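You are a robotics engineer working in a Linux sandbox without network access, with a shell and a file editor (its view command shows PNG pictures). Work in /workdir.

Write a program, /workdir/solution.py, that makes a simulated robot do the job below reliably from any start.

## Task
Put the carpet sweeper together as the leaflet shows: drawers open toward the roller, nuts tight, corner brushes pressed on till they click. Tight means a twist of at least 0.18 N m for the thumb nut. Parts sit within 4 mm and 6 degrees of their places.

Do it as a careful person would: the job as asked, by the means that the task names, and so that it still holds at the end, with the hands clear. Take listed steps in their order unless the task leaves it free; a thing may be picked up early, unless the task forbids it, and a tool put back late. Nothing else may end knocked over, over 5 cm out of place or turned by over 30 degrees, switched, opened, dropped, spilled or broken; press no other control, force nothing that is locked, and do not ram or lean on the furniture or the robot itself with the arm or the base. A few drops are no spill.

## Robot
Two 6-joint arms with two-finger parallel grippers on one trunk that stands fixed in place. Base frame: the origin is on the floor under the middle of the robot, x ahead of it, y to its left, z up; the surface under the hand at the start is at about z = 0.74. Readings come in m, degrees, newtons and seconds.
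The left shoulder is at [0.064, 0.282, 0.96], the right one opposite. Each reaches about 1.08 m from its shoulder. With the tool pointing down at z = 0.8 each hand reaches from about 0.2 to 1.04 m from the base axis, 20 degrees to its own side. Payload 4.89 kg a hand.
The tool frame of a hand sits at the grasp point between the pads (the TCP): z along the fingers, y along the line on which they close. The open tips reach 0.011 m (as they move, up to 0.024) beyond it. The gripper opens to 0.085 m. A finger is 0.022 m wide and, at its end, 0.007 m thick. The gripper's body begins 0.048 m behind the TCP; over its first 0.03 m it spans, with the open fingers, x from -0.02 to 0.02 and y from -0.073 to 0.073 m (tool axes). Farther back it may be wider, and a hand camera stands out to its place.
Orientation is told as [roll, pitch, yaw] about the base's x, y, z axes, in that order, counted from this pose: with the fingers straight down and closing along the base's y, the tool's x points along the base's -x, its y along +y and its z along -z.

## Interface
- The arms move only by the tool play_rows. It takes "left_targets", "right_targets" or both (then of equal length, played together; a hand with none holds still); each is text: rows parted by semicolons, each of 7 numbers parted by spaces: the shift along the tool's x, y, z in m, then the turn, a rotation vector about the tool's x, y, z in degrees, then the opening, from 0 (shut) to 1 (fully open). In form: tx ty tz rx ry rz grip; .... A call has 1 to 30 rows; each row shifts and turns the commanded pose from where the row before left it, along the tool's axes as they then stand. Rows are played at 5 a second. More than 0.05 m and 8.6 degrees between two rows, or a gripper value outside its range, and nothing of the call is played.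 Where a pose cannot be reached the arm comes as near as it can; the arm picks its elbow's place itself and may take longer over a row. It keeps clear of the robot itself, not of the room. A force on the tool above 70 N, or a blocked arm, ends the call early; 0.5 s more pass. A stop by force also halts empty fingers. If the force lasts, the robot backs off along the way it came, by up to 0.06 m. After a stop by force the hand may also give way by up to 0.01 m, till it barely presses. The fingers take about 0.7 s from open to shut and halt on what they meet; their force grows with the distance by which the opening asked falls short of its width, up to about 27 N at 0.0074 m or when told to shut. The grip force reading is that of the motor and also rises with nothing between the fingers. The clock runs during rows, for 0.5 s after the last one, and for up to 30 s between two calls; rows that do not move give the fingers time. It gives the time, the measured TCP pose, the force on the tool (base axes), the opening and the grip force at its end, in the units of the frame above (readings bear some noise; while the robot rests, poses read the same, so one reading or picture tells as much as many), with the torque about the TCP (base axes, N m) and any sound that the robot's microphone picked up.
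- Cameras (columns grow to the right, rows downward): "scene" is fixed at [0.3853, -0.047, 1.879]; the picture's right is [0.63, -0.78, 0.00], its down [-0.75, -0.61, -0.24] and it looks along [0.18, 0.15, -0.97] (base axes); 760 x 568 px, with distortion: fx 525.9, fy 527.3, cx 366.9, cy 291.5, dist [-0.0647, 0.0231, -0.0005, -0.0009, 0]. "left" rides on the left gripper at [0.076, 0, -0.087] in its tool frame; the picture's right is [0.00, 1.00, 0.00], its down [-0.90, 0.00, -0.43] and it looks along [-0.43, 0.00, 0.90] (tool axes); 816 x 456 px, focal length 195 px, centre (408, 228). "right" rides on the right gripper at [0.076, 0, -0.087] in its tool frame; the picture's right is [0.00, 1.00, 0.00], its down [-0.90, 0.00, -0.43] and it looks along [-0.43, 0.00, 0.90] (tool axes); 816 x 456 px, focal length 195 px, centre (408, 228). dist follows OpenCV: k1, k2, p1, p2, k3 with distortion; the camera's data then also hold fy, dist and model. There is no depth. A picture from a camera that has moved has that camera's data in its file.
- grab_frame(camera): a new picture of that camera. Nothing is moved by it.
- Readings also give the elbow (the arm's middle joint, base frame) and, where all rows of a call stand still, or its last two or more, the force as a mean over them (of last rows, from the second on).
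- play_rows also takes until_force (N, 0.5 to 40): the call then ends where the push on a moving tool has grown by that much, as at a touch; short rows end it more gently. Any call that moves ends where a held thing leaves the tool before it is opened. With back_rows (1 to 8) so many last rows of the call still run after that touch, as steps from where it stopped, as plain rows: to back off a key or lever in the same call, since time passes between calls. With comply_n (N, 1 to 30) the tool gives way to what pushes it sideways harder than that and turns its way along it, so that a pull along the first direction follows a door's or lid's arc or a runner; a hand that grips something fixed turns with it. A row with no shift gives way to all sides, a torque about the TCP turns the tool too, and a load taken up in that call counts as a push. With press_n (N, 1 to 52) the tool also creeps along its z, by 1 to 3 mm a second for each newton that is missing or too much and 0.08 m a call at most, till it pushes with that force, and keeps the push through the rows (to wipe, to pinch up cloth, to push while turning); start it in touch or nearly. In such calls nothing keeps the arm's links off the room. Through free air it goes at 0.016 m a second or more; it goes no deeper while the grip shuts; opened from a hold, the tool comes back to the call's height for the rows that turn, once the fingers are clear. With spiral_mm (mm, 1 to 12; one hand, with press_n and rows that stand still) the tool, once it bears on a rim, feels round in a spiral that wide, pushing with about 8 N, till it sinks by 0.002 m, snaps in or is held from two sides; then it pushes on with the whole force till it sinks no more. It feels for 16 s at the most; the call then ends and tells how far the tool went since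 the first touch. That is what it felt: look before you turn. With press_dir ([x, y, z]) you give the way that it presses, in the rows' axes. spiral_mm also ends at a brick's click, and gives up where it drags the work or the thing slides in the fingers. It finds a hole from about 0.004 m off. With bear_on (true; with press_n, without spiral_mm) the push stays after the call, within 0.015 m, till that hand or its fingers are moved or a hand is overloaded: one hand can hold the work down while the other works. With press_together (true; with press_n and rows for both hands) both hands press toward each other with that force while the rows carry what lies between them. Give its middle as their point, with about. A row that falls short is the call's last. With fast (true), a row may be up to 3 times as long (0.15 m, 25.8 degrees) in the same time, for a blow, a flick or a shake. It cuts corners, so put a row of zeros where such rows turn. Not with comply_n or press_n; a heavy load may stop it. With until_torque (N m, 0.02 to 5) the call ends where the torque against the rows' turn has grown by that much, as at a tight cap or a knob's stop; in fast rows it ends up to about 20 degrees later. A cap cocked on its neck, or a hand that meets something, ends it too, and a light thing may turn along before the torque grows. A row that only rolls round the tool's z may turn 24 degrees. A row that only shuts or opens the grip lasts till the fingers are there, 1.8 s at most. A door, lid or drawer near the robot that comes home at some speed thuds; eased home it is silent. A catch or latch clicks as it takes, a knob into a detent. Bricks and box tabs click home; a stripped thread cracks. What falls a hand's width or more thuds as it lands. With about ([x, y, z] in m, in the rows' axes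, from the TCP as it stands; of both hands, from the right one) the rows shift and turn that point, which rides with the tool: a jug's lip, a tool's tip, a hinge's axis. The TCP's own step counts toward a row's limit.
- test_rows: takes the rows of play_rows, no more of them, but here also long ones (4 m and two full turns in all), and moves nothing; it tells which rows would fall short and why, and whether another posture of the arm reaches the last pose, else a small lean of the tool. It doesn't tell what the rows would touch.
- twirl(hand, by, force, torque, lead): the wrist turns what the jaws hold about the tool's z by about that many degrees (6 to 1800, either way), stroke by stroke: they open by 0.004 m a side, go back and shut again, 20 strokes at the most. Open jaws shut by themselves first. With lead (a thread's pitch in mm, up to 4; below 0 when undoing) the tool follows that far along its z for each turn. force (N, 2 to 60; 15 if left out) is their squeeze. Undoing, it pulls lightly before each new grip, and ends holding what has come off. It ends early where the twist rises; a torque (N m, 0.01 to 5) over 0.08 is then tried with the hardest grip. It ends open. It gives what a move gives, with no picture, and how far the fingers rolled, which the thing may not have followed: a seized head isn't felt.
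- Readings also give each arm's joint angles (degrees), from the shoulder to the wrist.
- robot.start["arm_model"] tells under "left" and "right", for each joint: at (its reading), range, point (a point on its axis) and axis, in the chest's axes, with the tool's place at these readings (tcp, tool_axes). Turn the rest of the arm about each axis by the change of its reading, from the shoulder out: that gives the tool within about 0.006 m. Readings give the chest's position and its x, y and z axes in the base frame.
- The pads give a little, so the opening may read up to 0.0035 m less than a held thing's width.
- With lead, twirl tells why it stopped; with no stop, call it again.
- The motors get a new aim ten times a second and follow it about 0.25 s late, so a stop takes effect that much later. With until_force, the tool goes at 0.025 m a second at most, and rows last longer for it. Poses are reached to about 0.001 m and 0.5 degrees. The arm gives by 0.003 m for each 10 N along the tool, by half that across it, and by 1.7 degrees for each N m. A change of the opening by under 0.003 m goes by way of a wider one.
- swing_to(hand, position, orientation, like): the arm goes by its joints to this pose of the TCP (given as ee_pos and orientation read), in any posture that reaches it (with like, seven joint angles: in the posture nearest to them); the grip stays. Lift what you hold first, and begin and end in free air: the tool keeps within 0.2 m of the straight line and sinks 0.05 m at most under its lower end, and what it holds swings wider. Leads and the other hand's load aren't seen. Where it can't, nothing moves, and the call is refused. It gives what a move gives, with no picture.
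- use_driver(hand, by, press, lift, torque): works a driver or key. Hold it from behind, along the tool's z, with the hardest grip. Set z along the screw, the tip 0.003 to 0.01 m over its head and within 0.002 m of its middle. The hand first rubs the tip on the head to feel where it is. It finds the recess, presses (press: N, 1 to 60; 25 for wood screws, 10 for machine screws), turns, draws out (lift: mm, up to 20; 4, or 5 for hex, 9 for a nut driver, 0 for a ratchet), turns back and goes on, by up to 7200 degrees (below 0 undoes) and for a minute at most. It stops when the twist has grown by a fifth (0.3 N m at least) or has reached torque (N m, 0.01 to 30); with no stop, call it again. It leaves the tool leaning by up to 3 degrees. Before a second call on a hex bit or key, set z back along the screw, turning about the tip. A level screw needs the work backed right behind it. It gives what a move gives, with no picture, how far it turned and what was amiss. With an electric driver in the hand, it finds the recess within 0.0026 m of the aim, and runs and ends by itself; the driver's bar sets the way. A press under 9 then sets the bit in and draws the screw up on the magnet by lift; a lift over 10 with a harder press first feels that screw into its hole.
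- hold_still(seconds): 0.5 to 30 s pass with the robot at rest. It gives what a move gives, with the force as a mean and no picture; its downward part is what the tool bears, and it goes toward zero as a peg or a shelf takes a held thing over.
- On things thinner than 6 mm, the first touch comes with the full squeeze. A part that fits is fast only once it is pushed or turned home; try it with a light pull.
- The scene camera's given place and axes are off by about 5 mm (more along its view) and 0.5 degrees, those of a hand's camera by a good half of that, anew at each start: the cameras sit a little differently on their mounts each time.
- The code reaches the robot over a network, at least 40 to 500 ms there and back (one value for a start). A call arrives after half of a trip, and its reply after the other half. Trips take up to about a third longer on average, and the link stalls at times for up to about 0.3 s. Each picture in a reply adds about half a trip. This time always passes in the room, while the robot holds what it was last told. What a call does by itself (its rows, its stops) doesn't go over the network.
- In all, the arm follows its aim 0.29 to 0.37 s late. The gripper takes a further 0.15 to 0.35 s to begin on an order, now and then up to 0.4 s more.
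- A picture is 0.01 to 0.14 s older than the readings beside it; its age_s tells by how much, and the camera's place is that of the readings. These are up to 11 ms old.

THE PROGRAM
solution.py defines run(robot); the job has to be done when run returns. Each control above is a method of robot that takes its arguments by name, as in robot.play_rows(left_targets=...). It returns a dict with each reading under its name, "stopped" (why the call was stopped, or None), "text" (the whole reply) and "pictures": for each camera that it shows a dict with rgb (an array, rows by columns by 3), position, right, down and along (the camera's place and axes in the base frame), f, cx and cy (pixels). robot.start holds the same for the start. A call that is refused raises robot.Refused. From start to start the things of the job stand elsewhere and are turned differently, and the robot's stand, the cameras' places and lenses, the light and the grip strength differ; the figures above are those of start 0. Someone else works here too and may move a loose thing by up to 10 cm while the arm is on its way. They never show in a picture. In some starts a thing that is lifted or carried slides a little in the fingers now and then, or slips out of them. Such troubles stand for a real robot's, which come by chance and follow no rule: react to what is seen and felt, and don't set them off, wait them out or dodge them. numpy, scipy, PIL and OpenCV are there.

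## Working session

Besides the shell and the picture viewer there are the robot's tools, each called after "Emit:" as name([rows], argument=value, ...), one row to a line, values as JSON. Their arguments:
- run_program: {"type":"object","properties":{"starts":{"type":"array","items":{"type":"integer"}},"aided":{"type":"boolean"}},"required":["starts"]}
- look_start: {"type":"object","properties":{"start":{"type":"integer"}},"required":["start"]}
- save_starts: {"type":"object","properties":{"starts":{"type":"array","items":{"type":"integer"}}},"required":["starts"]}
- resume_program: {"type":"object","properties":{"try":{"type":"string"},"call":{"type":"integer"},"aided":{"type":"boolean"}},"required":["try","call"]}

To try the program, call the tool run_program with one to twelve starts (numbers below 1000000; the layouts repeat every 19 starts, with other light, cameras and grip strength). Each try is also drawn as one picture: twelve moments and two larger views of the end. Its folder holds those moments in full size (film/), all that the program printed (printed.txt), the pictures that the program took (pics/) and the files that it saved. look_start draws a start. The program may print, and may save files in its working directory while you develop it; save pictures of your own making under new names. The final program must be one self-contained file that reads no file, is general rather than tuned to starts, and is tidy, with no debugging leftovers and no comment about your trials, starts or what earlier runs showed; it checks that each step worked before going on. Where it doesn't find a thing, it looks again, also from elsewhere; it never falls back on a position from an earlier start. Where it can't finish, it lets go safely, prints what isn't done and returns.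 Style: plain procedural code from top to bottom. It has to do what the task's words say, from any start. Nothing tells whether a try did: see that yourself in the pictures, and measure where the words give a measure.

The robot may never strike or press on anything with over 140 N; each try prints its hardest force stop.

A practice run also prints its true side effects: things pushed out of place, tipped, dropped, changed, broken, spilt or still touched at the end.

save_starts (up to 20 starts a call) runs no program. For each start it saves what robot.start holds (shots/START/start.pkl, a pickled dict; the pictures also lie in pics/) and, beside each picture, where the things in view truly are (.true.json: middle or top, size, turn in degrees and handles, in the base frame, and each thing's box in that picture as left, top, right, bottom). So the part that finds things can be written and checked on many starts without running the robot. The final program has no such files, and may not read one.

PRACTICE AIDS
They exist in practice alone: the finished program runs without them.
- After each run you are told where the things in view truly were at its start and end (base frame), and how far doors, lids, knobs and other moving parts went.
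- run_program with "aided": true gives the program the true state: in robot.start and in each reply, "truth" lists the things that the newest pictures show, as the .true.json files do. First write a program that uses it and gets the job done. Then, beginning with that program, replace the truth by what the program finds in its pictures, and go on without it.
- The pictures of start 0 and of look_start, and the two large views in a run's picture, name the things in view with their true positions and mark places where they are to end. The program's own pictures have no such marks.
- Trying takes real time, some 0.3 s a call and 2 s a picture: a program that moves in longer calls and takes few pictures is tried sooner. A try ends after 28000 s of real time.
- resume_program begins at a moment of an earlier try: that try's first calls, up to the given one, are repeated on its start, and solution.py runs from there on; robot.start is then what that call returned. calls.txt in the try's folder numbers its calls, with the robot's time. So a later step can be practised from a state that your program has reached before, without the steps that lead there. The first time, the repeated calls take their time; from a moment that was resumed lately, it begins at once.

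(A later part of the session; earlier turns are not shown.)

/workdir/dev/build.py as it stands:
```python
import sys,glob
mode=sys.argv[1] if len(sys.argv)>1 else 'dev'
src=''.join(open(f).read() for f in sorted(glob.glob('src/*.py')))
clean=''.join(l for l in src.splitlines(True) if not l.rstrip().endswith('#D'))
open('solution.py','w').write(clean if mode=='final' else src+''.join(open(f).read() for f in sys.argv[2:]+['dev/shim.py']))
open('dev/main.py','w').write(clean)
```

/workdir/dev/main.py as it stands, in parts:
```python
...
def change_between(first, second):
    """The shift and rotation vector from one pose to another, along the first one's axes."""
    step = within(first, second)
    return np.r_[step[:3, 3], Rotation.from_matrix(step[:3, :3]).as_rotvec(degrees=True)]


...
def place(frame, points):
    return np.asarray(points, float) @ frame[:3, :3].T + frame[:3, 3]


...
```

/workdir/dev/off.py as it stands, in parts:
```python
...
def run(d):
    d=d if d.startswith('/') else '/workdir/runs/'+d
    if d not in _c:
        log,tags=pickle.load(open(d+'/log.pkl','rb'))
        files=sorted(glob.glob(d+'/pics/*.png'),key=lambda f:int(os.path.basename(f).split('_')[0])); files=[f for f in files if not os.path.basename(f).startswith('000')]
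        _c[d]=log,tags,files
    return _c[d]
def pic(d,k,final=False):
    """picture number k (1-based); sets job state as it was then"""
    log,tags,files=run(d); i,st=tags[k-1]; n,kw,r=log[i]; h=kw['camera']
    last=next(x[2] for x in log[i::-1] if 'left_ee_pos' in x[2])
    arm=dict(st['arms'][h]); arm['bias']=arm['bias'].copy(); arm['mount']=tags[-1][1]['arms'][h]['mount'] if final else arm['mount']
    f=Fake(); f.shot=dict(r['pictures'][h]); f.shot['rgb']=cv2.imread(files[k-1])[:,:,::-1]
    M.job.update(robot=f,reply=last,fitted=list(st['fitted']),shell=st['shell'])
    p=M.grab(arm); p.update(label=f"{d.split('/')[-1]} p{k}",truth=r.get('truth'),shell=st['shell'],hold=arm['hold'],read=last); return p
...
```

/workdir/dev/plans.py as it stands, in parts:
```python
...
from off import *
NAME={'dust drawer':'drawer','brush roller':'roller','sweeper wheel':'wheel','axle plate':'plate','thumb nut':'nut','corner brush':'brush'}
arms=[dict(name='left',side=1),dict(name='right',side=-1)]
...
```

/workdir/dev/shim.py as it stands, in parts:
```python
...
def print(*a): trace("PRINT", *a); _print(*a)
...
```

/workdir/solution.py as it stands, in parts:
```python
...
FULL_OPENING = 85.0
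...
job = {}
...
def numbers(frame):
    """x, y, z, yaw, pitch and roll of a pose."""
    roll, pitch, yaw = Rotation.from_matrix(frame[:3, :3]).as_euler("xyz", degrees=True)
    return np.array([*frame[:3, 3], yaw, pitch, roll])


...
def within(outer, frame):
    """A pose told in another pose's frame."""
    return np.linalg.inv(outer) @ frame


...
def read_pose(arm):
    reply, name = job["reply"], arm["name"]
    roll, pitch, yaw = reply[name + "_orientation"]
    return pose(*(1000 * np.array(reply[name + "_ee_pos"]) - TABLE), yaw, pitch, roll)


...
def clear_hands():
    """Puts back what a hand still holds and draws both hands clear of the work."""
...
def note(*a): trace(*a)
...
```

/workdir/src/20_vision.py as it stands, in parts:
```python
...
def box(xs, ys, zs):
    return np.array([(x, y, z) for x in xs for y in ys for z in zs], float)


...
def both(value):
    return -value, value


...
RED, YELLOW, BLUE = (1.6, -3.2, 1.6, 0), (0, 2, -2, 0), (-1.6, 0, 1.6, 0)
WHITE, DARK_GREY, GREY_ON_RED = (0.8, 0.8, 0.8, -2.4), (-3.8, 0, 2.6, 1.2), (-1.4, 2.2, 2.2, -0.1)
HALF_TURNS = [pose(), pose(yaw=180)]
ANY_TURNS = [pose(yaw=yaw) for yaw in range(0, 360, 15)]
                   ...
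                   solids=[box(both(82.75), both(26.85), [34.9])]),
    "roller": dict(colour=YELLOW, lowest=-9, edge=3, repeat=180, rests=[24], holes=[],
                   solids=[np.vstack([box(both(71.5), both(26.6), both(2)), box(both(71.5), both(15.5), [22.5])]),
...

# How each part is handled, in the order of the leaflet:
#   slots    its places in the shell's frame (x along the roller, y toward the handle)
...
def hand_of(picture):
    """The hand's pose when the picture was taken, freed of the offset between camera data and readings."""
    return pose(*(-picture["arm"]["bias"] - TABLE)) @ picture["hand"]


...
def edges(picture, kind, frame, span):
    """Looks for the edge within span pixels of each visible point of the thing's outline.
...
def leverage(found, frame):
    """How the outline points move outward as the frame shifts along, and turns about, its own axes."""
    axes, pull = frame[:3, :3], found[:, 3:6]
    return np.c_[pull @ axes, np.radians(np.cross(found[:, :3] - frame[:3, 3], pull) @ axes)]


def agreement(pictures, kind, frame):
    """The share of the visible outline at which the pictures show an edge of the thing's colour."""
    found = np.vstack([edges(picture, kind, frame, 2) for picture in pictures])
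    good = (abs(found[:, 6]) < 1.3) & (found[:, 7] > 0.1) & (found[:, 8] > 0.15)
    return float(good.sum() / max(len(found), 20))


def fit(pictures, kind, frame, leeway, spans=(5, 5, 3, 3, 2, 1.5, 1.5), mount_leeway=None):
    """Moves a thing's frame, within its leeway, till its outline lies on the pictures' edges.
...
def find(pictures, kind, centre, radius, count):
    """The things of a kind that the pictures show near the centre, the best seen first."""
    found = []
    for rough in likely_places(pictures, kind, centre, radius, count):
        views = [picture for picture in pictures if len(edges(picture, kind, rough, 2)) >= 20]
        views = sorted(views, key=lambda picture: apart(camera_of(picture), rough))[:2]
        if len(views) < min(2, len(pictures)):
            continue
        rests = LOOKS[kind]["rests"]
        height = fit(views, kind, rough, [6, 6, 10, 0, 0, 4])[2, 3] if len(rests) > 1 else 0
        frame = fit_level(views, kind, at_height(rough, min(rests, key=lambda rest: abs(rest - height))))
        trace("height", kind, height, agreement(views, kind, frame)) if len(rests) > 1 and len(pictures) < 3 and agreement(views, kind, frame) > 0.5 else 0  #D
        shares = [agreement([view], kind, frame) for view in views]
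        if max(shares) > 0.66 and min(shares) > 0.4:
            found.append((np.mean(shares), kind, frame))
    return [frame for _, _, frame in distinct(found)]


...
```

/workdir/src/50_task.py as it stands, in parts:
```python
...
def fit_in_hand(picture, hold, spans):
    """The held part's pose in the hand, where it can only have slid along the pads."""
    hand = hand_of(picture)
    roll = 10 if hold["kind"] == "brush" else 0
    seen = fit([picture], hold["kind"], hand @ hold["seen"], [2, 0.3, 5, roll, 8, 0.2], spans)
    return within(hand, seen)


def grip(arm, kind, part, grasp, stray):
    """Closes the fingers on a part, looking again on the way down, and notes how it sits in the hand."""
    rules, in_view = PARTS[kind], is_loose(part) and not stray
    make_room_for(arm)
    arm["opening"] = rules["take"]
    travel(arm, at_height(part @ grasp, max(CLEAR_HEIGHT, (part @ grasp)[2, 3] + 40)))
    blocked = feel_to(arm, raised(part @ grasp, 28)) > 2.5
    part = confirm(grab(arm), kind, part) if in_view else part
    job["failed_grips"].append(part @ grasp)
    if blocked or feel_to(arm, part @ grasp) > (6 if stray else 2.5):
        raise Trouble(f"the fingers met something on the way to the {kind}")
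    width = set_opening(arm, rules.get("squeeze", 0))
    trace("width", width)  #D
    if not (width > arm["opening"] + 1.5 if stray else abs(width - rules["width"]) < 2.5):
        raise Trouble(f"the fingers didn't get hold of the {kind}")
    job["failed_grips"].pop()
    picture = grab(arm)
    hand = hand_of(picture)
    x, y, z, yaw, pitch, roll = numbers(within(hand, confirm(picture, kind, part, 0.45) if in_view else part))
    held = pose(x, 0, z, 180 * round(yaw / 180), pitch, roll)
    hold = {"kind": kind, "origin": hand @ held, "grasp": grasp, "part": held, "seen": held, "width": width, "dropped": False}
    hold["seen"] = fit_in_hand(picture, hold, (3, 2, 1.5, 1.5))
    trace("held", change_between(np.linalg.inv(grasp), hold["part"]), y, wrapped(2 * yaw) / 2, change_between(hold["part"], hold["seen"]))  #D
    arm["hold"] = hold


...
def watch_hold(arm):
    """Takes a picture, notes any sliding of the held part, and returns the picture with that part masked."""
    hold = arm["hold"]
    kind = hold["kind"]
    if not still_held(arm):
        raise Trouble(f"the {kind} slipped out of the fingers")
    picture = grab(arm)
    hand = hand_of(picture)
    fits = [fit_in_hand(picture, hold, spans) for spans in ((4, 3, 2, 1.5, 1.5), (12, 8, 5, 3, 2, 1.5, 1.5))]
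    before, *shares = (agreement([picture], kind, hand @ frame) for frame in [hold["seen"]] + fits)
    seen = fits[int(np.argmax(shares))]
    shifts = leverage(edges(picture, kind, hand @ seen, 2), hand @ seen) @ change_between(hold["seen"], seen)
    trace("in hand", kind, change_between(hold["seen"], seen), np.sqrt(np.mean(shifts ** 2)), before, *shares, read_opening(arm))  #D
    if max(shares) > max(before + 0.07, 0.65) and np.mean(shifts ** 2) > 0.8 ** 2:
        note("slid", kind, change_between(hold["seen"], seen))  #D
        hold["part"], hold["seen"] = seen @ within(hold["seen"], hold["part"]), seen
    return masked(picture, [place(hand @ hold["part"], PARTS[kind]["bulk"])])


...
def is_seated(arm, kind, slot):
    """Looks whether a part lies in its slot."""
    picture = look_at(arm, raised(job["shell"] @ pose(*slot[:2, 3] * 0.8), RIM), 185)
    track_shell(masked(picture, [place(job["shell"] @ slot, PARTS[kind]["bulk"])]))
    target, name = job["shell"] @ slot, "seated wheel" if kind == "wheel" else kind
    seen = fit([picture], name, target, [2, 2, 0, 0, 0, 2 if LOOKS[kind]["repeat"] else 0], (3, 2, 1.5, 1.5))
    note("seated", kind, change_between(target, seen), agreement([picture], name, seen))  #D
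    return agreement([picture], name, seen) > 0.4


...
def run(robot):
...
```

```bash
cd /workdir && python3 - <<'E'
import re
def sub(f,a,b,n=1):
    s=open(f).read(); assert s.count(a)>=1,(f,a); assert n==0 or s.count(a)==n,(f,a,s.count(a)); open(f,'w').write(s.replace(a,b))
v='src/20_vision.py'; t='src/50_task.py'
sub(v,"""WHITE, DARK_GREY, GREY_ON_RED = (0.8, 0.8, 0.8, -2.4), (-3.8, 0, 2.6, 1.2), (-1.4, 2.2, 2.2, -0.1)
""","""WHITE, SHADED_WHITE = (0.8, 0.8, 0.8, -2.4), (0.4, 1, 1, -1.5)
DARK_GREY, GREY_ON_RED = (-3.8, 0, 2.6, 1.2), (-1.4, 2.2, 2.2, -0.1)
""")
sub(v,"""    "roller": dict(colour=YELLOW,""","""    "shaded drawer": dict(colour=SHADED_WHITE, lowest=0, edge=35, repeat=180, rests=[0], holes=[],
                          solids=[box(both(82.75), both(26.85), [34.9])]),
    "roller": dict(colour=YELLOW,""")
sub(v,"""# How each part is handled,""","""IN_HAND = {"drawer": "shaded drawer"}
IN_SHELL = {"drawer": "shaded drawer", "wheel": "seated wheel"}

# How each part is handled,""")
sub(v,"min(rests, key=lambda rest: abs(rest - height))","min(rests, key=lambda rest: abs(rest - height - 1.3))")
sub(t,"""seen = fit([picture], hold["kind"], hand @ hold["seen"],""","""seen = fit([picture], hold["look"], hand @ hold["seen"],""")
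sub(t,"""    hold = {"kind": kind, "origin": hand @ held, "grasp": grasp, "part": held, "seen": held, "width": width, "dropped": False}
""","""    hold = dict(kind=kind, look=IN_HAND.get(kind, kind), origin=hand @ held, grasp=grasp, part=held, seen=held,
                width=width, dropped=False)
""")
sub(t,"""    kind = hold["kind"]
    if not still_held""","""    kind, look = hold["kind"], hold["look"]
    if not still_held""")
sub(t,"agreement([picture], kind, hand @ frame)","agreement([picture], look, hand @ frame)")
sub(t,"edges(picture, kind, hand @ seen, 2)","edges(picture, look, hand @ seen, 2)")
sub(t,'''"seated wheel" if kind == "wheel" else kind
    seen''','''IN_SHELL.get(kind, kind)
    seen''')
E
python3 dev/build.py dev; cd dev; cat > t.py <<'E'
from off import *
NAME=dict(drawer='dust drawer')
for d in sorted(os.listdir('/workdir/runs')):
    if d[:3] not in('015','017'): continue
    log,tags,_=run(d); ref=None
    for k,(i,st) in enumerate(tags,1):
        n,kw,r=log[i]; h=kw['camera']; a=st['arms'][h]
        if not a['hold'] or a['hold']['kind']!='drawer': ref=None; continue
        p=pic(d,k); H=M.hand_of(p)
        c=[(M.place(np.linalg.inv(H),1000*np.array(t['centre'])-M.TABLE),t) for t in r.get('truth') or [] if t['name']=='dust drawer']
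        if not c: continue
        c,t=min(c,key=lambda c:np.linalg.norm(c[0]))
        if ref is None:
            hold=dict(a['hold'],look='shaded drawer'); p0=pic(d,k-1); hold['seen']=hold['part']; hold['seen']=M.fit_in_hand(p0,hold,(3,2,1.5,1.5)); ref=c
        fits=[M.fit_in_hand(p,hold,s) for s in ((4,3,2,1.5,1.5),(12,8,5,3,2,1.5,1.5))]
        b,*sh=[M.agreement([p],'shaded drawer',H@f) for f in [hold['seen']]+fits]; seen=fits[int(np.argmax(sh))]
        ch=M.change_between(hold['seen'],seen); s=M.leverage(M.edges(p,'shaded drawer',H@seen,2),H@seen)@ch
        ok=max(sh)>max(b+.07,.65) and np.mean(s**2)>.64
        if ok or abs((c-ref)[2])>1.8 or max(sh)<.7: print(d,k,'true',(c-ref).round(1),'fit',ch.round(1),round(float(np.sqrt(np.mean(s**2))),2),round(b,2),np.round(sh,2),'ACCEPT' if ok else '')
E
python3 t.py
```

```text
015_start10 41 true [0. 0. 0.] fit [ 0.1 -0.1 -4.4  0.  -0.   0.2] 1.71 0.45 [1. 1.] ACCEPT
015_start10 42 true [-0.5  0.4  0.3] fit [-0.1 -0.1 -3.7  0.  -0.2  0.2] 1.5 0.56 [1. 1.] ACCEPT
015_start10 43 true [-0.   0.5 -5.4] fit [-0.2 -0.2 -8.7  0.   0.2  0.1] 3.11 0.25 [1. 1.] ACCEPT
015_start10 44 true [-0.5  0.5 -5.2] fit [-0.2 -0.2 -8.7  0.   0.3  0.1] 3.1 0.29 [1. 1.] ACCEPT
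015_start10 45 true [-0.3  1.  -4.9] fit [-0.2 -0.1 -8.6  0.   0.3  0.2] 3.06 0.2 [1. 1.] ACCEPT
015_start10 46 true [-0.5  0.8 -5.8] fit [-0.2 -0.1 -8.5  0.   0.3  0.2] 3.03 0.2 [1. 1.] ACCEPT
015_start10 47 true [-0.6  1.  -4.9] fit [-0.2 -0.1 -8.7  0.   0.2  0.2] 3.1 0.26 [1. 1.] ACCEPT
015_start10 48 true [-0.   0.8 -5.4] fit [-0.2 -0.1 -8.5  0.   0.2  0.2] 3.02 0.2 [1. 1.] ACCEPT
015_start10 49 true [ 0.3  1.  -5. ] fit [ 0.2  0.1 -9.5 -0.   0.1  0.2] 3.35 0.0 [1. 1.] ACCEPT
015_start3 39 true [0. 0. 0.] fit [-0.2 -1.4 -5.   0.   0.2 -0.3] 2.73 0.59 [0.59 1.  ] ACCEPT
015_start3 40 true [ 0.1  0.3 -0.4] fit [-0.1 -1.2 -4.1  0.   0.2 -0.2] 2.41 0.59 [1. 1.] ACCEPT
015_start3 41 true [ 0.2  0.2 -0. ] fit [ 0.  -1.2 -4.4  0.   0.1 -0.2] 2.35 0.72 [0.72 1.  ] ACCEPT
015_start3 42 true [ 0.7 -0.  -0.6] fit [-0.2 -0.9 -3.9  0.   0.5 -0.2] 2.03 0.7 [1. 1.] ACCEPT
015_start3 49 true [ 0.3  0.1 -7.1] fit [-0.4  0.3 -5.7 -0.   1.1  0.2] 1.93 0.24 [0.99 0.99] ACCEPT
015_start3 50 true [-0.5 -0.8 -7. ] fit [ 0.5  0.1 -6.1 -0.  -0.3  0.1] 1.85 0.23 [1. 1.] ACCEPT
017_start10 42 true [-0.1 -0.2 -4. ] fit [-0.2  0.  -3.9 -0.  -0.   0.1] 1.48 0.44 [1. 1.] ACCEPT
017_start10 43 true [-0.5 -0.4 -4.5] fit [-0.3 -0.1 -3.9  0.   0.1  0.1] 1.51 0.55 [1. 1.] ACCEPT
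017_start10 44 true [-0.7 -0.1 -4.4] fit [-0.3 -0.1 -3.9  0.   0.2  0.1] 1.5 0.55 [1. 1.] ACCEPT
017_start10 45 true [-0.6 -0.  -4.8] fit [-0.3 -0.  -3.7  0.   0.2  0.1] 1.42 0.57 [1. 1.] ACCEPT
017_start10 46 true [-0.5 -0.5 -4.2] fit [-0.3 -0.1 -4.   0.   0.1  0.1] 1.54 0.53 [1. 1.] ACCEPT
017_start10 47 true [-0.1 -0.6 -4.9] fit [-0.3 -0.1 -4.1  0.   0.2  0.1] 1.55 0.51 [1. 1.] ACCEPT
017_start10 48 true [-0.8 -0.5 -4.3] fit [-0.3 -0.1 -3.8  0.   0.2  0.1] 1.45 0.57 [1. 1.] ACCEPT
017_start10 49 true [-0.1 -0.7 -4.1] fit [-0.1  0.  -3.9 -0.  -0.1  0.1] 1.49 0.45 [1. 1.] ACCEPT
017_start10 50 true [-0.5 -0.5 -4.7] fit [-0.3 -0.1 -4.   0.   0.1  0.1] 1.55 0.54 [1. 1.] ACCEPT
017_start10 51 true [-0.2 -0.5 -4.9] fit [-0.1 -0.1 -4.1  0.   0.   0.1] 1.55 0.45 [1. 1.] ACCEPT
017_start10 52 true [-0.7 -0.9 -4. ] fit [-0.1 -0.  -3.8  0.   0.1  0.1] 1.43 0.5 [1. 1.] ACCEPT
017_start10 53 true [-0.1 -0.5 -4.9] fit [-0.2 -0.1 -3.9  0.   0.1  0.1] 1.47 0.53 [1. 1.] ACCEPT
017_start10 54 true [-0.9 -0.9 -7.2] fit [ 0.2  0.1 -7.7 -0.   0.1  0.2] 2.76 0.06 [1. 1.] ACCEPT
017_start10 65 true [-0.1  0.5 -4.4] fit [-0.1 -0.1 -3.4  0.  -0.1  0.2] 1.35 0.56 [0.88 0.88] ACCEPT
017_start10 66 true [ 0.6  0.1 -4.1] fit [-0.2 -0.2 -3.4  0.   0.1  0.2] 1.37 0.62 [1. 1.] ACCEPT
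017_start10 67 true [ 0.6  0.3 -3.9] fit [-0.2 -0.2 -3.5  0.   0.   0.2] 1.43 0.62 [1. 1.] ACCEPT
017_start10 68 true [ 0.2  0.6 -4.2] fit [-0.2 -0.2 -3.6  0.  -0.   0.2] 1.46 0.61 [1. 1.] ACCEPT
017_start10 69 true [ 0.   0.3 -4.4] fit [-0.1 -0.2 -3.6  0.  -0.   0.2] 1.47 0.61 [1. 1.] ACCEPT
017_start10 70 true [-0.1  0.1 -4.3] fit [-0.1 -0.2 -3.6  0.  -0.1  0.1] 1.47 0.6 [1. 1.] ACCEPT
017_start10 71 true [-0.1 -0.1 -4.3] fit [-0.2 -0.1 -3.4  0.   0.1  0.2] 1.35 0.64 [1. 1.] ACCEPT
017_start10 79 true [ 0.5  0.  -7.4] fit [ 0.6  0.6 -8.  -0.  -0.1  0.1] 2.89 0.03 [1. 1.] ACCEPT
017_start14 34 true [ 0.3 -0.2 -2.6] fit [ 0.1  0.2 -2.9 -0.   0.1  0. ] 1.15 0.71 [0.96 0.96] ACCEPT
017_start14 35 true [-0.  -0.7 -2.1] fit [ 0.2  0.1 -2.7 -0.  -0.  -0. ] 1.04 0.89 [1. 1.] ACCEPT
```

```bash
cd /workdir && cat > dev/exp4.py <<'E'


# ======== experiment: forced drops
_rng = None
_play = play
DROP_CHANCE = dict(drawer=.5, roller=.7, wheel=.5, plate=.5, nut=.6, brush=.6)
_drops = {}
def play(arm, rows, **options):
    hold = arm["hold"]
    if hold and not hold["dropped"] and "fuse" not in hold:
        k = hold["kind"]
        go = _rng.random() < DROP_CHANCE.get(k, 0) and _drops.get(k, 0) < (2 if k in ("wheel", "nut", "brush") else 1) and job["lost_at"] is None
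        hold["fuse"] = int(_rng.integers(2, 22)) if go else None
    if hold and not hold["dropped"] and hold["fuse"] is not None and "press_n" not in options:
        moving = len(rows) - 1
        descending = "until_force" in options and rows[0][2] > 0
        if descending or ("until_force" not in options and hold["fuse"] <= moving):
            n = 0 if descending else hold["fuse"] - 1
            rows = (list(rows) + [np.zeros(6)] * 6)[:n + 5] if not descending else [np.zeros(6)] * 4
            grips = [arm["opening"]] * n + [hold["width"] + 10] * 5
            text = "; ".join(" ".join(f"{v:.6f}" for v in [*row, g / FULL_OPENING]) for row, g in list(zip(rows, grips))[-30:])
            job["reply"] = job["robot"].play_rows(**{arm["name"] + "_targets": text})
            _drops[hold["kind"]] = _drops.get(hold["kind"], 0) + 1
            hold["dropped"] = True
            reply = _play(arm, [np.zeros(6)] * 2)
            note("FORCED", hold["kind"], numbers(within(job["shell"], read_pose(arm)))[:4])
            return {**reply, "stopped": "the held thing left the tool"}
        if "until_force" not in options:
            hold["fuse"] -= moving
    return _play(arm, rows, **options)

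def tighten(arm, seat): pass
_is_seated = is_seated
def is_seated(arm, kind, slot): return _is_seated(arm, kind, slot) or kind == "nut"
_fit_all = fit_all
def fit_all(kind):
    global _rng
    if _rng is None: _rng = np.random.default_rng(int(job["shell"][0, 3] * 1000))
    try: _fit_all(kind)
    except Trouble as t:
        print(f"GAVE UP {kind}: {t}")
        clear_hands()
E
python3 dev/build.py dev dev/exp4.py && python3 -c "import ast;ast.parse(open('solution.py').read())"
```

```text
(no output)
```

Emit:
run_program(starts=[0,1,2,3,4,5,6,8,9,11,12,13], aided=true)

```text
start 0: the program ran to its end; ended at 784 s after 414 calls; force stops 0; side effects: none; picture: runs/018_start0/film.png
truly, at the start (base frame, m): sweeper shell middle [0.462, 0.027, 0.768], turned 3.0 degrees; brush roller middle [0.469, 0.33, 0.765], turned 24.0 degrees; sweeper wheel middle [0.82, 0.437, 0.774], turned 170.0 degrees; sweeper wheel middle [0.811, 0.386, 0.774], turned 170.0 degrees; sweeper wheel middle [0.802, 0.335, 0.774], turned 170.0 degrees; sweeper wheel middle [0.794, 0.284, 0.774], turned 170.0 degrees; dust drawer middle [0.605, 0.348, 0.764], turned -95.0 degrees; axle plate middle [0.663, -0.305, 0.753], turned 8.0 degrees; dust drawer middle [0.69, 0.339, 0.764], turned -85.0 degrees; axle plate middle [0.752, -0.292, 0.753], turned 8.0 degrees; thumb nut middle [0.58, -0.279, 0.746], turned 26.0 degrees; corner brush middle [0.407, -0.22, 0.751], turned 135.0 degrees; thumb nut middle [0.752, -0.029, 0.746], turned 139.0 degrees; corner brush middle [0.443, -0.345, 0.751], turned 31.0 degrees; plate rest middle [0.707, -0.299, 0.745], turned -82.0 degrees; wheel cradle middle [0.806, 0.361, 0.759], turned -100.0 degrees
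truly, at the end (base frame, m): sweeper shell middle [0.462, 0.027, 0.768], turned 3.0 degrees; brush roller middle [0.46, 0.016, 0.774], turned 93.0 degrees; sweeper wheel middle [0.82, 0.437, 0.774], turned 170.0 degrees; sweeper wheel middle [0.811, 0.386, 0.774], turned 170.0 degrees; sweeper wheel middle [0.732, 0.202, 0.759], turned -19.0 degrees; sweeper wheel middle [0.794, 0.283, 0.774], turned 170.0 degrees; dust drawer middle [0.466, -0.045, 0.767], turned -177.0 degrees; axle plate middle [0.663, -0.305, 0.753], turned 8.0 degrees; dust drawer middle [0.459, 0.077, 0.767], turned 3.0 degrees; axle plate middle [0.752, -0.292, 0.753], turned 8.0 degrees; thumb nut middle [0.58, -0.279, 0.746], turned 26.0 degrees; corner brush middle [0.407, -0.22, 0.751], turned 135.0 degrees; thumb nut middle [0.752, -0.029, 0.746], turned 139.0 degrees; corner brush middle [0.443, -0.345, 0.751], turned 31.0 degrees; blue plug middle [0.52, -0.467, 0.746], turned 0.0 degrees; white plug middle [0.567, -0.439, 0.745], turned 0.0 degrees
Trying again: the left hand was stopped: the held thing left the tool.
Trying again: the left hand was stopped: the held thing left the tool.
Trying again: the left hand was stopped: the held thing left the tool.
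Stopped: row 10 steps farther than a row can; nothing moved.
Not fitted: 4 x wheel, 2 x plate, 2 x nut, 2 x brush

start 1: the program ran to its end; ended at 2352 s after 1515 calls; force stops 0; side effects: none; picture: runs/018_start1/film.png
truly, at the start (base frame, m): sweeper shell middle [0.811, 0.079, 0.768], turned -90.0 degrees; brush roller middle [0.674, 0.371, 0.765], turned 1.0 degrees; sweeper wheel middle [0.946, 0.424, 0.774], turned 165.0 degrees; sweeper wheel middle [0.932, 0.373, 0.774], turned 165.0 degrees; sweeper wheel middle [0.919, 0.323, 0.774], turned 165.0 degrees; sweeper wheel middle [0.906, 0.273, 0.774], turned 165.0 degrees; dust drawer middle [0.536, 0.227, 0.764], turned -72.0 degrees; axle plate middle [0.842, -0.202, 0.753], turned -3.0 degrees; dust drawer middle [0.791, 0.373, 0.764], turned -112.0 degrees; axle plate middle [0.932, -0.206, 0.753], turned -3.0 degrees; thumb nut middle [0.776, -0.271, 0.746], turned 22.0 degrees; corner brush middle [0.779, -0.363, 0.751], turned 179.0 degrees; thumb nut middle [0.554, 0.051, 0.746], turned 176.0 degrees; corner brush middle [0.554, -0.093, 0.751], turned -79.0 degrees
truly, at the end (base frame, m): sweeper shell middle [0.81, 0.08, 0.768], turned -90.0 degrees; brush roller middle [0.799, 0.08, 0.774], turned -180.0 degrees; sweeper wheel middle [0.945, 0.423, 0.774], turned 165.0 degrees; sweeper wheel middle [0.932, 0.373, 0.774], turned 165.0 degrees; sweeper wheel middle [0.666, -0.197, 0.759], turned 114.0 degrees; sweeper wheel middle [0.905, 0.273, 0.774], turned 165.0 degrees; dust drawer middle [0.605, 0.016, 0.763], turned -107.0 degrees; axle plate middle [0.723, -0.226, 0.751], turned -61.0 degrees; dust drawer middle [0.862, 0.082, 0.767], turned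 -89.0 degrees; axle plate middle [0.906, 0.121, 0.778], turned -87.0 degrees; thumb nut middle [0.8, -0.027, 0.798], turned 97.0 degrees; corner brush middle [0.688, -0.035, 0.79], turned 85.0 degrees; thumb nut middle [0.799, 0.187, 0.798], turned -154.0 degrees; corner brush middle [0.687, 0.195, 0.79], turned -107.0 degrees; blue plug middle [0.67, -0.417, 0.746], turned 0.0 degrees; white plug middle [0.717, -0.389, 0.745], turned 0.0 degrees
Trying again: the left hand was stopped: the held thing left the tool.
Trying again: no further drawer is to be seen.
Trying again: no further drawer is to be seen.
Trying again: no further drawer is to be seen.
Trying again: no further drawer is to be seen.
Trying again: no further drawer is to be seen.
Trying again: no further drawer is to be seen.
GAVE UP drawer: no further drawer is to be seen
Trying again: the left hand was stopped: the held thing left the tool.
Trying again: the left hand was stopped: the held thing left the tool.
Trying again: the fingers met something on the way to the wheel.
Trying again: the left hand can't reach [995. 310. 149.].
Trying again: the fingers didn't get hold of the wheel.
Trying again: the fingers met something on the way to the wheel.
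Trying again: no hand can take the wheel to its place.
Trying again: no hand can take the wheel to its place.
GAVE UP wheel: no hand can take the wheel to its place
Trying again: the plate isn't where it was.
Trying again: the plate isn't where it was.
Trying again: the plate isn't where it was.
Trying again: the plate isn't where it was.
Trying again: the fingers didn't get hold of the plate.
Trying again: the left hand was stopped: the held thing left the tool.
Trying again: no hand can take the plate to its place.
GAVE UP plate: no hand can take the plate to its place
Trying again: the fingers met something on the way to the nut.
Trying again: the fingers met something on the way to the nut.
Trying again: the right hand was stopped: the held thing left the tool.
Not fitted: 1 x drawer, 4 x wheel, 2 x plate

start 2: the program ran to its end; ended at 3330 s after 2066 calls; force stops 0; side effects: none; picture: runs/018_start2/film.png
truly, at the start (base frame, m): sweeper shell middle [0.656, -0.02, 0.768], turned -89.0 degrees; brush roller middle [0.5, 0.252, 0.765], turned -19.0 degrees; sweeper wheel middle [0.793, 0.371, 0.774], turned 177.0 degrees; sweeper wheel middle [0.79, 0.319, 0.774], turned 177.0 degrees; sweeper wheel middle [0.788, 0.267, 0.774], turned 177.0 degrees; sweeper wheel middle [0.785, 0.215, 0.774], turned 177.0 degrees; dust drawer middle [0.615, 0.264, 0.764], turned 81.0 degrees; axle plate middle [0.7, -0.295, 0.753], turned 0.0 degrees; dust drawer middle [0.703, 0.267, 0.764], turned -90.0 degrees; axle plate middle [0.79, -0.295, 0.753], turned 0.0 degrees; thumb nut middle [0.491, -0.34, 0.746], turned -80.0 degrees; corner brush middle [0.436, -0.163, 0.751], turned 106.0 degrees; thumb nut middle [0.627, -0.238, 0.746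], turned -161.0 degrees; corner brush middle [0.589, -0.32, 0.751], turned 0.0 degrees; plate rest middle [0.745, -0.295, 0.745], turned -90.0 degrees; white plug middle [0.567, -0.489, 0.745], turned 0.0 degrees
truly, at the end (base frame, m): sweeper shell middle [0.656, -0.02, 0.768], turned -89.0 degrees; brush roller middle [0.646, -0.021, 0.774], turned -179.0 degrees; sweeper wheel middle [0.793, 0.371, 0.774], turned 177.0 degrees; sweeper wheel middle [0.79, 0.319, 0.774], turned 177.0 degrees; sweeper wheel middle [0.513, -0.256, 0.766], turned 17.0 degrees; sweeper wheel middle [0.589, -0.129, 0.774], turned -179.0 degrees; dust drawer middle [0.708, -0.018, 0.767], turned -89.0 degrees; axle plate middle [0.649, -0.127, 0.782], turned 91.0 degrees; dust drawer middle [0.584, -0.024, 0.767], turned 91.0 degrees; axle plate middle [0.644, 0.086, 0.782], turned -89.0 degrees; thumb nut middle [0.643, 0.087, 0.798], turned -20.0 degrees; corner brush middle [0.537, -0.137, 0.79], turned 136.0 degrees; thumb nut middle [0.647, -0.11, 0.798], turned -169.0 degrees; corner brush middle [0.531, 0.093, 0.79], turned 16.0 degrees; blue plug middle [0.52, -0.517, 0.746], turned 0.0 degrees; white plug middle [0.567, -0.489, 0.745], turned 0.0 degrees
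Trying again: the left hand was stopped: the held thing left the tool.
Trying again: the right hand was stopped: the held thing left the tool.
Trying again: the left hand was stopped: the held thing left the tool.
Trying again: the fingers didn't get hold of the wheel.
Trying again: the fingers didn't get hold of the wheel.
Trying again: the fingers met something on the way to the wheel.
Trying again: the fingers met something on the way to the wheel.
Trying again: the fingers met something on the way to the wheel.
GAVE UP wheel: the wheel keeps going astray
Trying again: the right hand was stopped: the held thing left the tool.
Trying again: the right hand was stopped: the held thing left the tool.
Trying again: the right hand was stopped: the held thing left the tool.
Trying again: no further nut is to be seen.
Trying again: no further nut is to be seen.
Trying again: no further nut is to be seen.
Trying again: no further nut is to be seen.
Trying again: no further nut is to be seen.
GAVE UP nut: no further nut is to be seen
Trying again: the left hand was stopped: the held thing left the tool.
Not fitted: 3 x wheel, 1 x nut

start 3: the program ran to its end; ended at 2578 s after 1671 calls; force stops 0; side effects: none; picture: runs/018_start3/film.png
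truly, at the start (base frame, m): sweeper shell middle [0.648, -0.008, 0.768], turned -89.0 degrees; brush roller middle [0.492, 0.276, 0.765], turned 2.0 degrees; sweeper wheel middle [0.787, 0.352, 0.774], turned -178.0 degrees; sweeper wheel middle [0.789, 0.3, 0.774], turned -178.0 degrees; sweeper wheel middle [0.791, 0.249, 0.774], turned -178.0 degrees; sweeper wheel middle [0.793, 0.197, 0.774], turned -178.0 degrees; dust drawer middle [0.584, 0.248, 0.764], turned -97.0 degrees; axle plate middle [0.665, -0.289, 0.753], turned -11.0 degrees; dust drawer middle [0.705, 0.289, 0.764], turned -92.0 degrees; axle plate middle [0.753, -0.307, 0.753], turned -11.0 degrees; thumb nut middle [0.578, -0.314, 0.746], turned 105.0 degrees; corner brush middle [0.485, -0.249, 0.751], turned -49.0 degrees; thumb nut middle [0.417, -0.171, 0.746], turned 131.0 degrees; corner brush middle [0.377, -0.314, 0.751], turned 38.0 degrees; plate rest middle [0.709, -0.298, 0.745], turned -101.0 degrees; white plug middle [0.567, -0.489, 0.745], turned 0.0 degrees
truly, at the end (base frame, m): sweeper shell middle [0.647, -0.007, 0.768], turned -89.0 degrees; brush roller middle [0.637, -0.007, 0.774], turned -179.0 degrees; sweeper wheel middle [0.788, 0.351, 0.774], turned -178.0 degrees; sweeper wheel middle [0.593, 0.105, 0.787], turned -83.0 degrees; sweeper wheel middle [0.578, -0.115, 0.774], turned -179.0 degrees; sweeper wheel middle [0.699, -0.112, 0.774], turned -179.0 degrees; dust drawer middle [0.699, -0.005, 0.767], turned -89.0 degrees; axle plate middle [0.665, -0.288, 0.753], turned -13.0 degrees; dust drawer middle [0.576, -0.008, 0.767], turned 91.0 degrees; axle plate middle [0.371, -0.106, 0.743], turned -90.0 degrees; thumb nut middle [0.639, -0.114, 0.798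], turned 130.0 degrees; corner brush middle [0.451, 0.009, 0.754], turned -26.0 degrees; thumb nut middle [0.635, 0.1, 0.798], turned -154.0 degrees; corner brush middle [0.523, 0.106, 0.79], turned 69.0 degrees; blue plug middle [0.52, -0.517, 0.746], turned 0.0 degrees; white plug middle [0.567, -0.489, 0.745], turned 0.0 degrees
Trying again: the right hand was stopped: the held thing left the tool.
Trying again: the left hand was stopped: the held thing left the tool.
Trying again: the fingers met something on the way to the lying wheel.
Trying again: the fingers met something on the way to the lying wheel.
Trying again: the fingers met something on the way to the lying wheel.
Trying again: the fingers met something on the way to the lying wheel.
Trying again: the fingers met something on the way to the lying wheel.
Trying again: the fingers met something on the way to the lying wheel.
GAVE UP wheel: the fingers met something on the way to the lying wheel
Trying again: the plate doesn't go into its place.
Trying again: the plate slipped out of the fingers.
Trying again: the right hand was stopped: the held thing left the tool.
Trying again: the fingers met something on the way to the plate.
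Trying again: the plate doesn't go into its place.
Trying again: the plate doesn't go into its place.
Trying again: the plate isn't where it was.
GAVE UP plate: the plate doesn't go into its place
Trying again: the right hand was stopped: the held thing left the tool.
Trying again: no further brush is to be seen.
Trying again: no further brush is to be seen.
Trying again: no further brush is to be seen.
Trying again: no further brush is to be seen.
Trying again: no further brush is to be seen.
Trying again: no further brush is to be seen.
GAVE UP brush: no further brush is to be seen
Not fitted: 2 x wheel, 2 x plate, 1 x brush

start 4: the program ran to its end; ended at 1878 s after 905 calls; force stops 0; side effects: none; picture: runs/018_start4/film.png
truly, at the start (base frame, m): sweeper shell middle [0.658, 0.065, 0.768], turned -91.0 degrees; brush roller middle [0.411, 0.255, 0.765], turned 14.0 degrees; sweeper wheel middle [0.784, 0.473, 0.774], turned -176.0 degrees; sweeper wheel middle [0.787, 0.421, 0.774], turned -176.0 degrees; sweeper wheel middle [0.791, 0.369, 0.774], turned -176.0 degrees; sweeper wheel middle [0.795, 0.317, 0.774], turned -176.0 degrees; dust drawer middle [0.554, 0.386, 0.764], turned -94.0 degrees; axle plate middle [0.614, -0.201, 0.753], turned -4.0 degrees; dust drawer middle [0.657, 0.362, 0.764], turned -87.0 degrees; axle plate middle [0.704, -0.207, 0.753], turned -4.0 degrees; thumb nut middle [0.495, -0.133, 0.746], turned 90.0 degrees; corner brush middle [0.433, 0.049, 0.751], turned -131.0 degrees; thumb nut middle [0.439, -0.112, 0.746], turned 175.0 degrees; corner brush middle [0.477, -0.241, 0.751], turned -158.0 degrees; plate rest middle [0.659, -0.204, 0.745], turned -94.0 degrees; wheel cradle middle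 [0.788, 0.395, 0.759], turned -86.0 degrees
truly, at the end (base frame, m): sweeper shell middle [0.659, 0.065, 0.768], turned -91.0 degrees; brush roller middle [0.648, 0.064, 0.774], turned 0.0 degrees; sweeper wheel middle [0.784, 0.473, 0.774], turned -176.0 degrees; sweeper wheel middle [0.787, 0.421, 0.774], turned -176.0 degrees; sweeper wheel middle [0.587, -0.04, 0.774], turned 179.0 degrees; sweeper wheel middle [0.794, 0.318, 0.774], turned -176.0 degrees; dust drawer middle [0.711, 0.065, 0.767], turned -91.0 degrees; axle plate middle [0.647, -0.042, 0.782], turned -90.0 degrees; dust drawer middle [0.588, 0.068, 0.767], turned 89.0 degrees; axle plate middle [0.65, 0.174, 0.782], turned -91.0 degrees; thumb nut middle [0.647, -0.041, 0.798], turned 72.0 degrees; corner brush middle [0.464, -0.037, 0.751], turned 79.0 degrees; thumb nut middle [0.65, 0.173, 0.798], turned -156.0 degrees; corner brush middle [0.509, -0.113, 0.751], turned 86.0 degrees; blue plug middle [0.52, -0.417, 0.746], turned 0.0 degrees; white plug middle [0.567, -0.389, 0.745], turned 0.0 degrees
Trying again: the drawer isn't where it was.
Trying again: the left hand was stopped: the held thing left the tool.
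Trying again: the roller slipped out of the fingers.
Trying again: the left hand was stopped: the held thing left the tool.
Trying again: the fingers didn't get hold of the wheel.
Trying again: the fingers met something on the way to the wheel.
Trying again: the fingers met something on the way to the wheel.
Trying again: the fingers met something on the way to the wheel.
Trying again: the fingers met something on the way to the wheel.
Trying again: the fingers met something on the way to the wheel.
GAVE UP wheel: the fingers met something on the way to the wheel
Trying again: the right hand was stopped: the held thing left the tool.
Trying again: the fingers met something on the way to the nut.
Trying again: the left hand was stopped: the held thing left the tool.
Trying again: the left hand was stopped: the held thing left the tool.
Trying again: the fingers didn't get hold of the brush.
Trying again: the fingers didn't get hold of the brush.
Trying again: the fingers didn't get hold of the brush.
Trying again: the fingers didn't get hold of the brush.
Trying again: the fingers didn't get hold of the brush.
GAVE UP brush: the fingers didn't get hold of the brush
Not fitted: 3 x wheel, 2 x brush

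start 5: the program ran to its end; ended at 1421 s after 928 calls; force stops 0; side effects: none; picture: runs/018_start5/film.png
truly, at the start (base frame, m): sweeper shell middle [0.751, -0.133, 0.768], turned -90.0 degrees; brush roller middle [0.533, 0.14, 0.765], turned 24.0 degrees; sweeper wheel middle [0.896, 0.238, 0.774], turned -180.0 degrees; sweeper wheel middle [0.896, 0.186, 0.774], turned -180.0 degrees; sweeper wheel middle [0.896, 0.134, 0.774], turned -180.0 degrees; sweeper wheel middle [0.896, 0.082, 0.774], turned -180.0 degrees; dust drawer middle [0.701, 0.163, 0.764], turned -64.0 degrees; axle plate middle [0.783, -0.396, 0.753], turned 0.0 degrees; dust drawer middle [0.813, 0.165, 0.764], turned -90.0 degrees; axle plate middle [0.873, -0.396, 0.753], turned 0.0 degrees; thumb nut middle [0.548, -0.533, 0.746], turned -165.0 degrees; corner brush middle [0.658, -0.476, 0.751], turned -36.0 degrees; thumb nut middle [0.699, -0.345, 0.746], turned -47.0 degrees; corner brush middle [0.556, -0.154, 0.751], turned 40.0 degrees; wheel cradle middle [0.895, 0.16, 0.759], turned -90.0 degrees; blue plug middle [0.62, -0.617, 0.746], turned 0.0 degrees
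truly, at the end (base frame, m): sweeper shell middle [0.751, -0.133, 0.768], turned -90.0 degrees; brush roller middle [0.74, -0.132, 0.774], turned 0.0 degrees; sweeper wheel middle [0.681, -0.239, 0.774], turned 180.0 degrees; sweeper wheel middle [0.681, -0.025, 0.774], turned 180.0 degrees; sweeper wheel middle [0.802, -0.025, 0.774], turned 180.0 degrees; sweeper wheel middle [0.799, -0.24, 0.774], turned 180.0 degrees; dust drawer middle [0.803, -0.132, 0.767], turned -90.0 degrees; axle plate middle [0.741, -0.239, 0.782], turned 90.0 degrees; dust drawer middle [0.679, -0.133, 0.767], turned 90.0 degrees; axle plate middle [0.742, -0.026, 0.782], turned 89.0 degrees; thumb nut middle [0.548, -0.533, 0.746], turned -165.0 degrees; corner brush middle [0.658, -0.476, 0.751], turned -36.0 degrees; thumb nut middle [0.701, -0.344, 0.746], turned -47.0 degrees; corner brush middle [0.554, -0.153, 0.751], turned 40.0 degrees; blue plug middle [0.62, -0.617, 0.746], turned 0.0 degrees; white plug middle [0.667, -0.589, 0.745], turned 0.0 degrees
Trying again: the left hand was stopped: the held thing left the tool.
Trying again: the plate slipped out of the fingers.
GAVE UP plate: the shell is nowhere to be seen
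Trying again: the shell isn't where it was.
GAVE UP nut: the shell is nowhere to be seen
Trying again: the shell isn't where it was.
GAVE UP brush: the shell is nowhere to be seen
Not fitted: 1 x plate, 2 x nut, 2 x brush

start 6: the program ran to its end; ended at 3047 s after 2025 calls; force stops 0; side effects: none; picture: runs/018_start6/film.png
truly, at the start (base frame, m): sweeper shell middle [0.775, -0.031, 0.768], turned -91.0 degrees; brush roller middle [0.692, 0.235, 0.765], turned 11.0 degrees; sweeper wheel middle [0.888, 0.336, 0.774], turned -179.0 degrees; sweeper wheel middle [0.889, 0.284, 0.774], turned -179.0 degrees; sweeper wheel middle [0.89, 0.232, 0.774], turned -179.0 degrees; sweeper wheel middle [0.89, 0.18, 0.774], turned -179.0 degrees; dust drawer middle [0.56, 0.079, 0.764], turned -101.0 degrees; axle plate middle [0.78, -0.327, 0.753], turned 1.0 degrees; dust drawer middle [0.807, 0.25, 0.764], turned -90.0 degrees; axle plate middle [0.87, -0.326, 0.753], turned 1.0 degrees; thumb nut middle [0.646, -0.366, 0.746], turned 56.0 degrees; corner brush middle [0.546, -0.179, 0.751], turned -80.0 degrees; thumb nut middle [0.542, -0.048, 0.746], turned 16.0 degrees; corner brush middle [0.501, -0.257, 0.751], turned 38.0 degrees; plate rest middle [0.825, -0.327, 0.745], turned -89.0 degrees; white plug middle [0.667, -0.489, 0.745], turned 0.0 degrees
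truly, at the end (base frame, m): sweeper shell middle [0.775, -0.031, 0.768], turned -90.0 degrees; brush roller middle [0.764, -0.03, 0.774], turned 180.0 degrees; sweeper wheel middle [0.826, 0.076, 0.774], turned 180.0 degrees; sweeper wheel middle [0.824, -0.137, 0.774], turned 180.0 degrees; sweeper wheel middle [0.704, -0.137, 0.774], turned -180.0 degrees; sweeper wheel middle [0.706, 0.078, 0.774], turned -180.0 degrees; dust drawer middle [0.827, -0.031, 0.767], turned -90.0 degrees; axle plate middle [0.766, 0.076, 0.782], turned 89.0 degrees; dust drawer middle [0.703, -0.031, 0.767], turned 90.0 degrees; axle plate middle [0.764, -0.138, 0.782], turned 90.0 degrees; thumb nut middle [0.765, 0.077, 0.798], turned 133.0 degrees; corner brush middle [0.797, 0.0, 0.789], turned -109.0 degrees; thumb nut middle [0.649, -0.054, 0.752], turned -84.0 degrees; corner brush middle [0.653, 0.086, 0.79], turned 39.0 degrees; blue plug middle [0.62, -0.517, 0.746], turned 0.0 degrees; white plug middle [0.667, -0.489, 0.745], turned 0.0 degrees
Trying again: the drawer slipped out of the fingers.
Trying again: the drawer isn't where it was.
Trying again: the left hand was stopped: the held thing left the tool.
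Trying again: the left hand was stopped: the held thing left the tool.
Trying again: the right hand was stopped: the held thing left the tool.
Trying again: the right hand was stopped: stopped in row 10 (right hand): the held thing left the tool; the commanded pose is now the measured one.
Trying again: the left hand was stopped: the held thing left the tool.
Trying again: the left hand was stopped: the held thing left the tool.
Trying again: no further nut is to be seen.
Trying again: no further nut is to be seen.
Trying again: no further nut is to be seen.
Trying again: no further nut is to be seen.
Trying again: no further nut is to be seen.
GAVE UP nut: no further nut is to be seen
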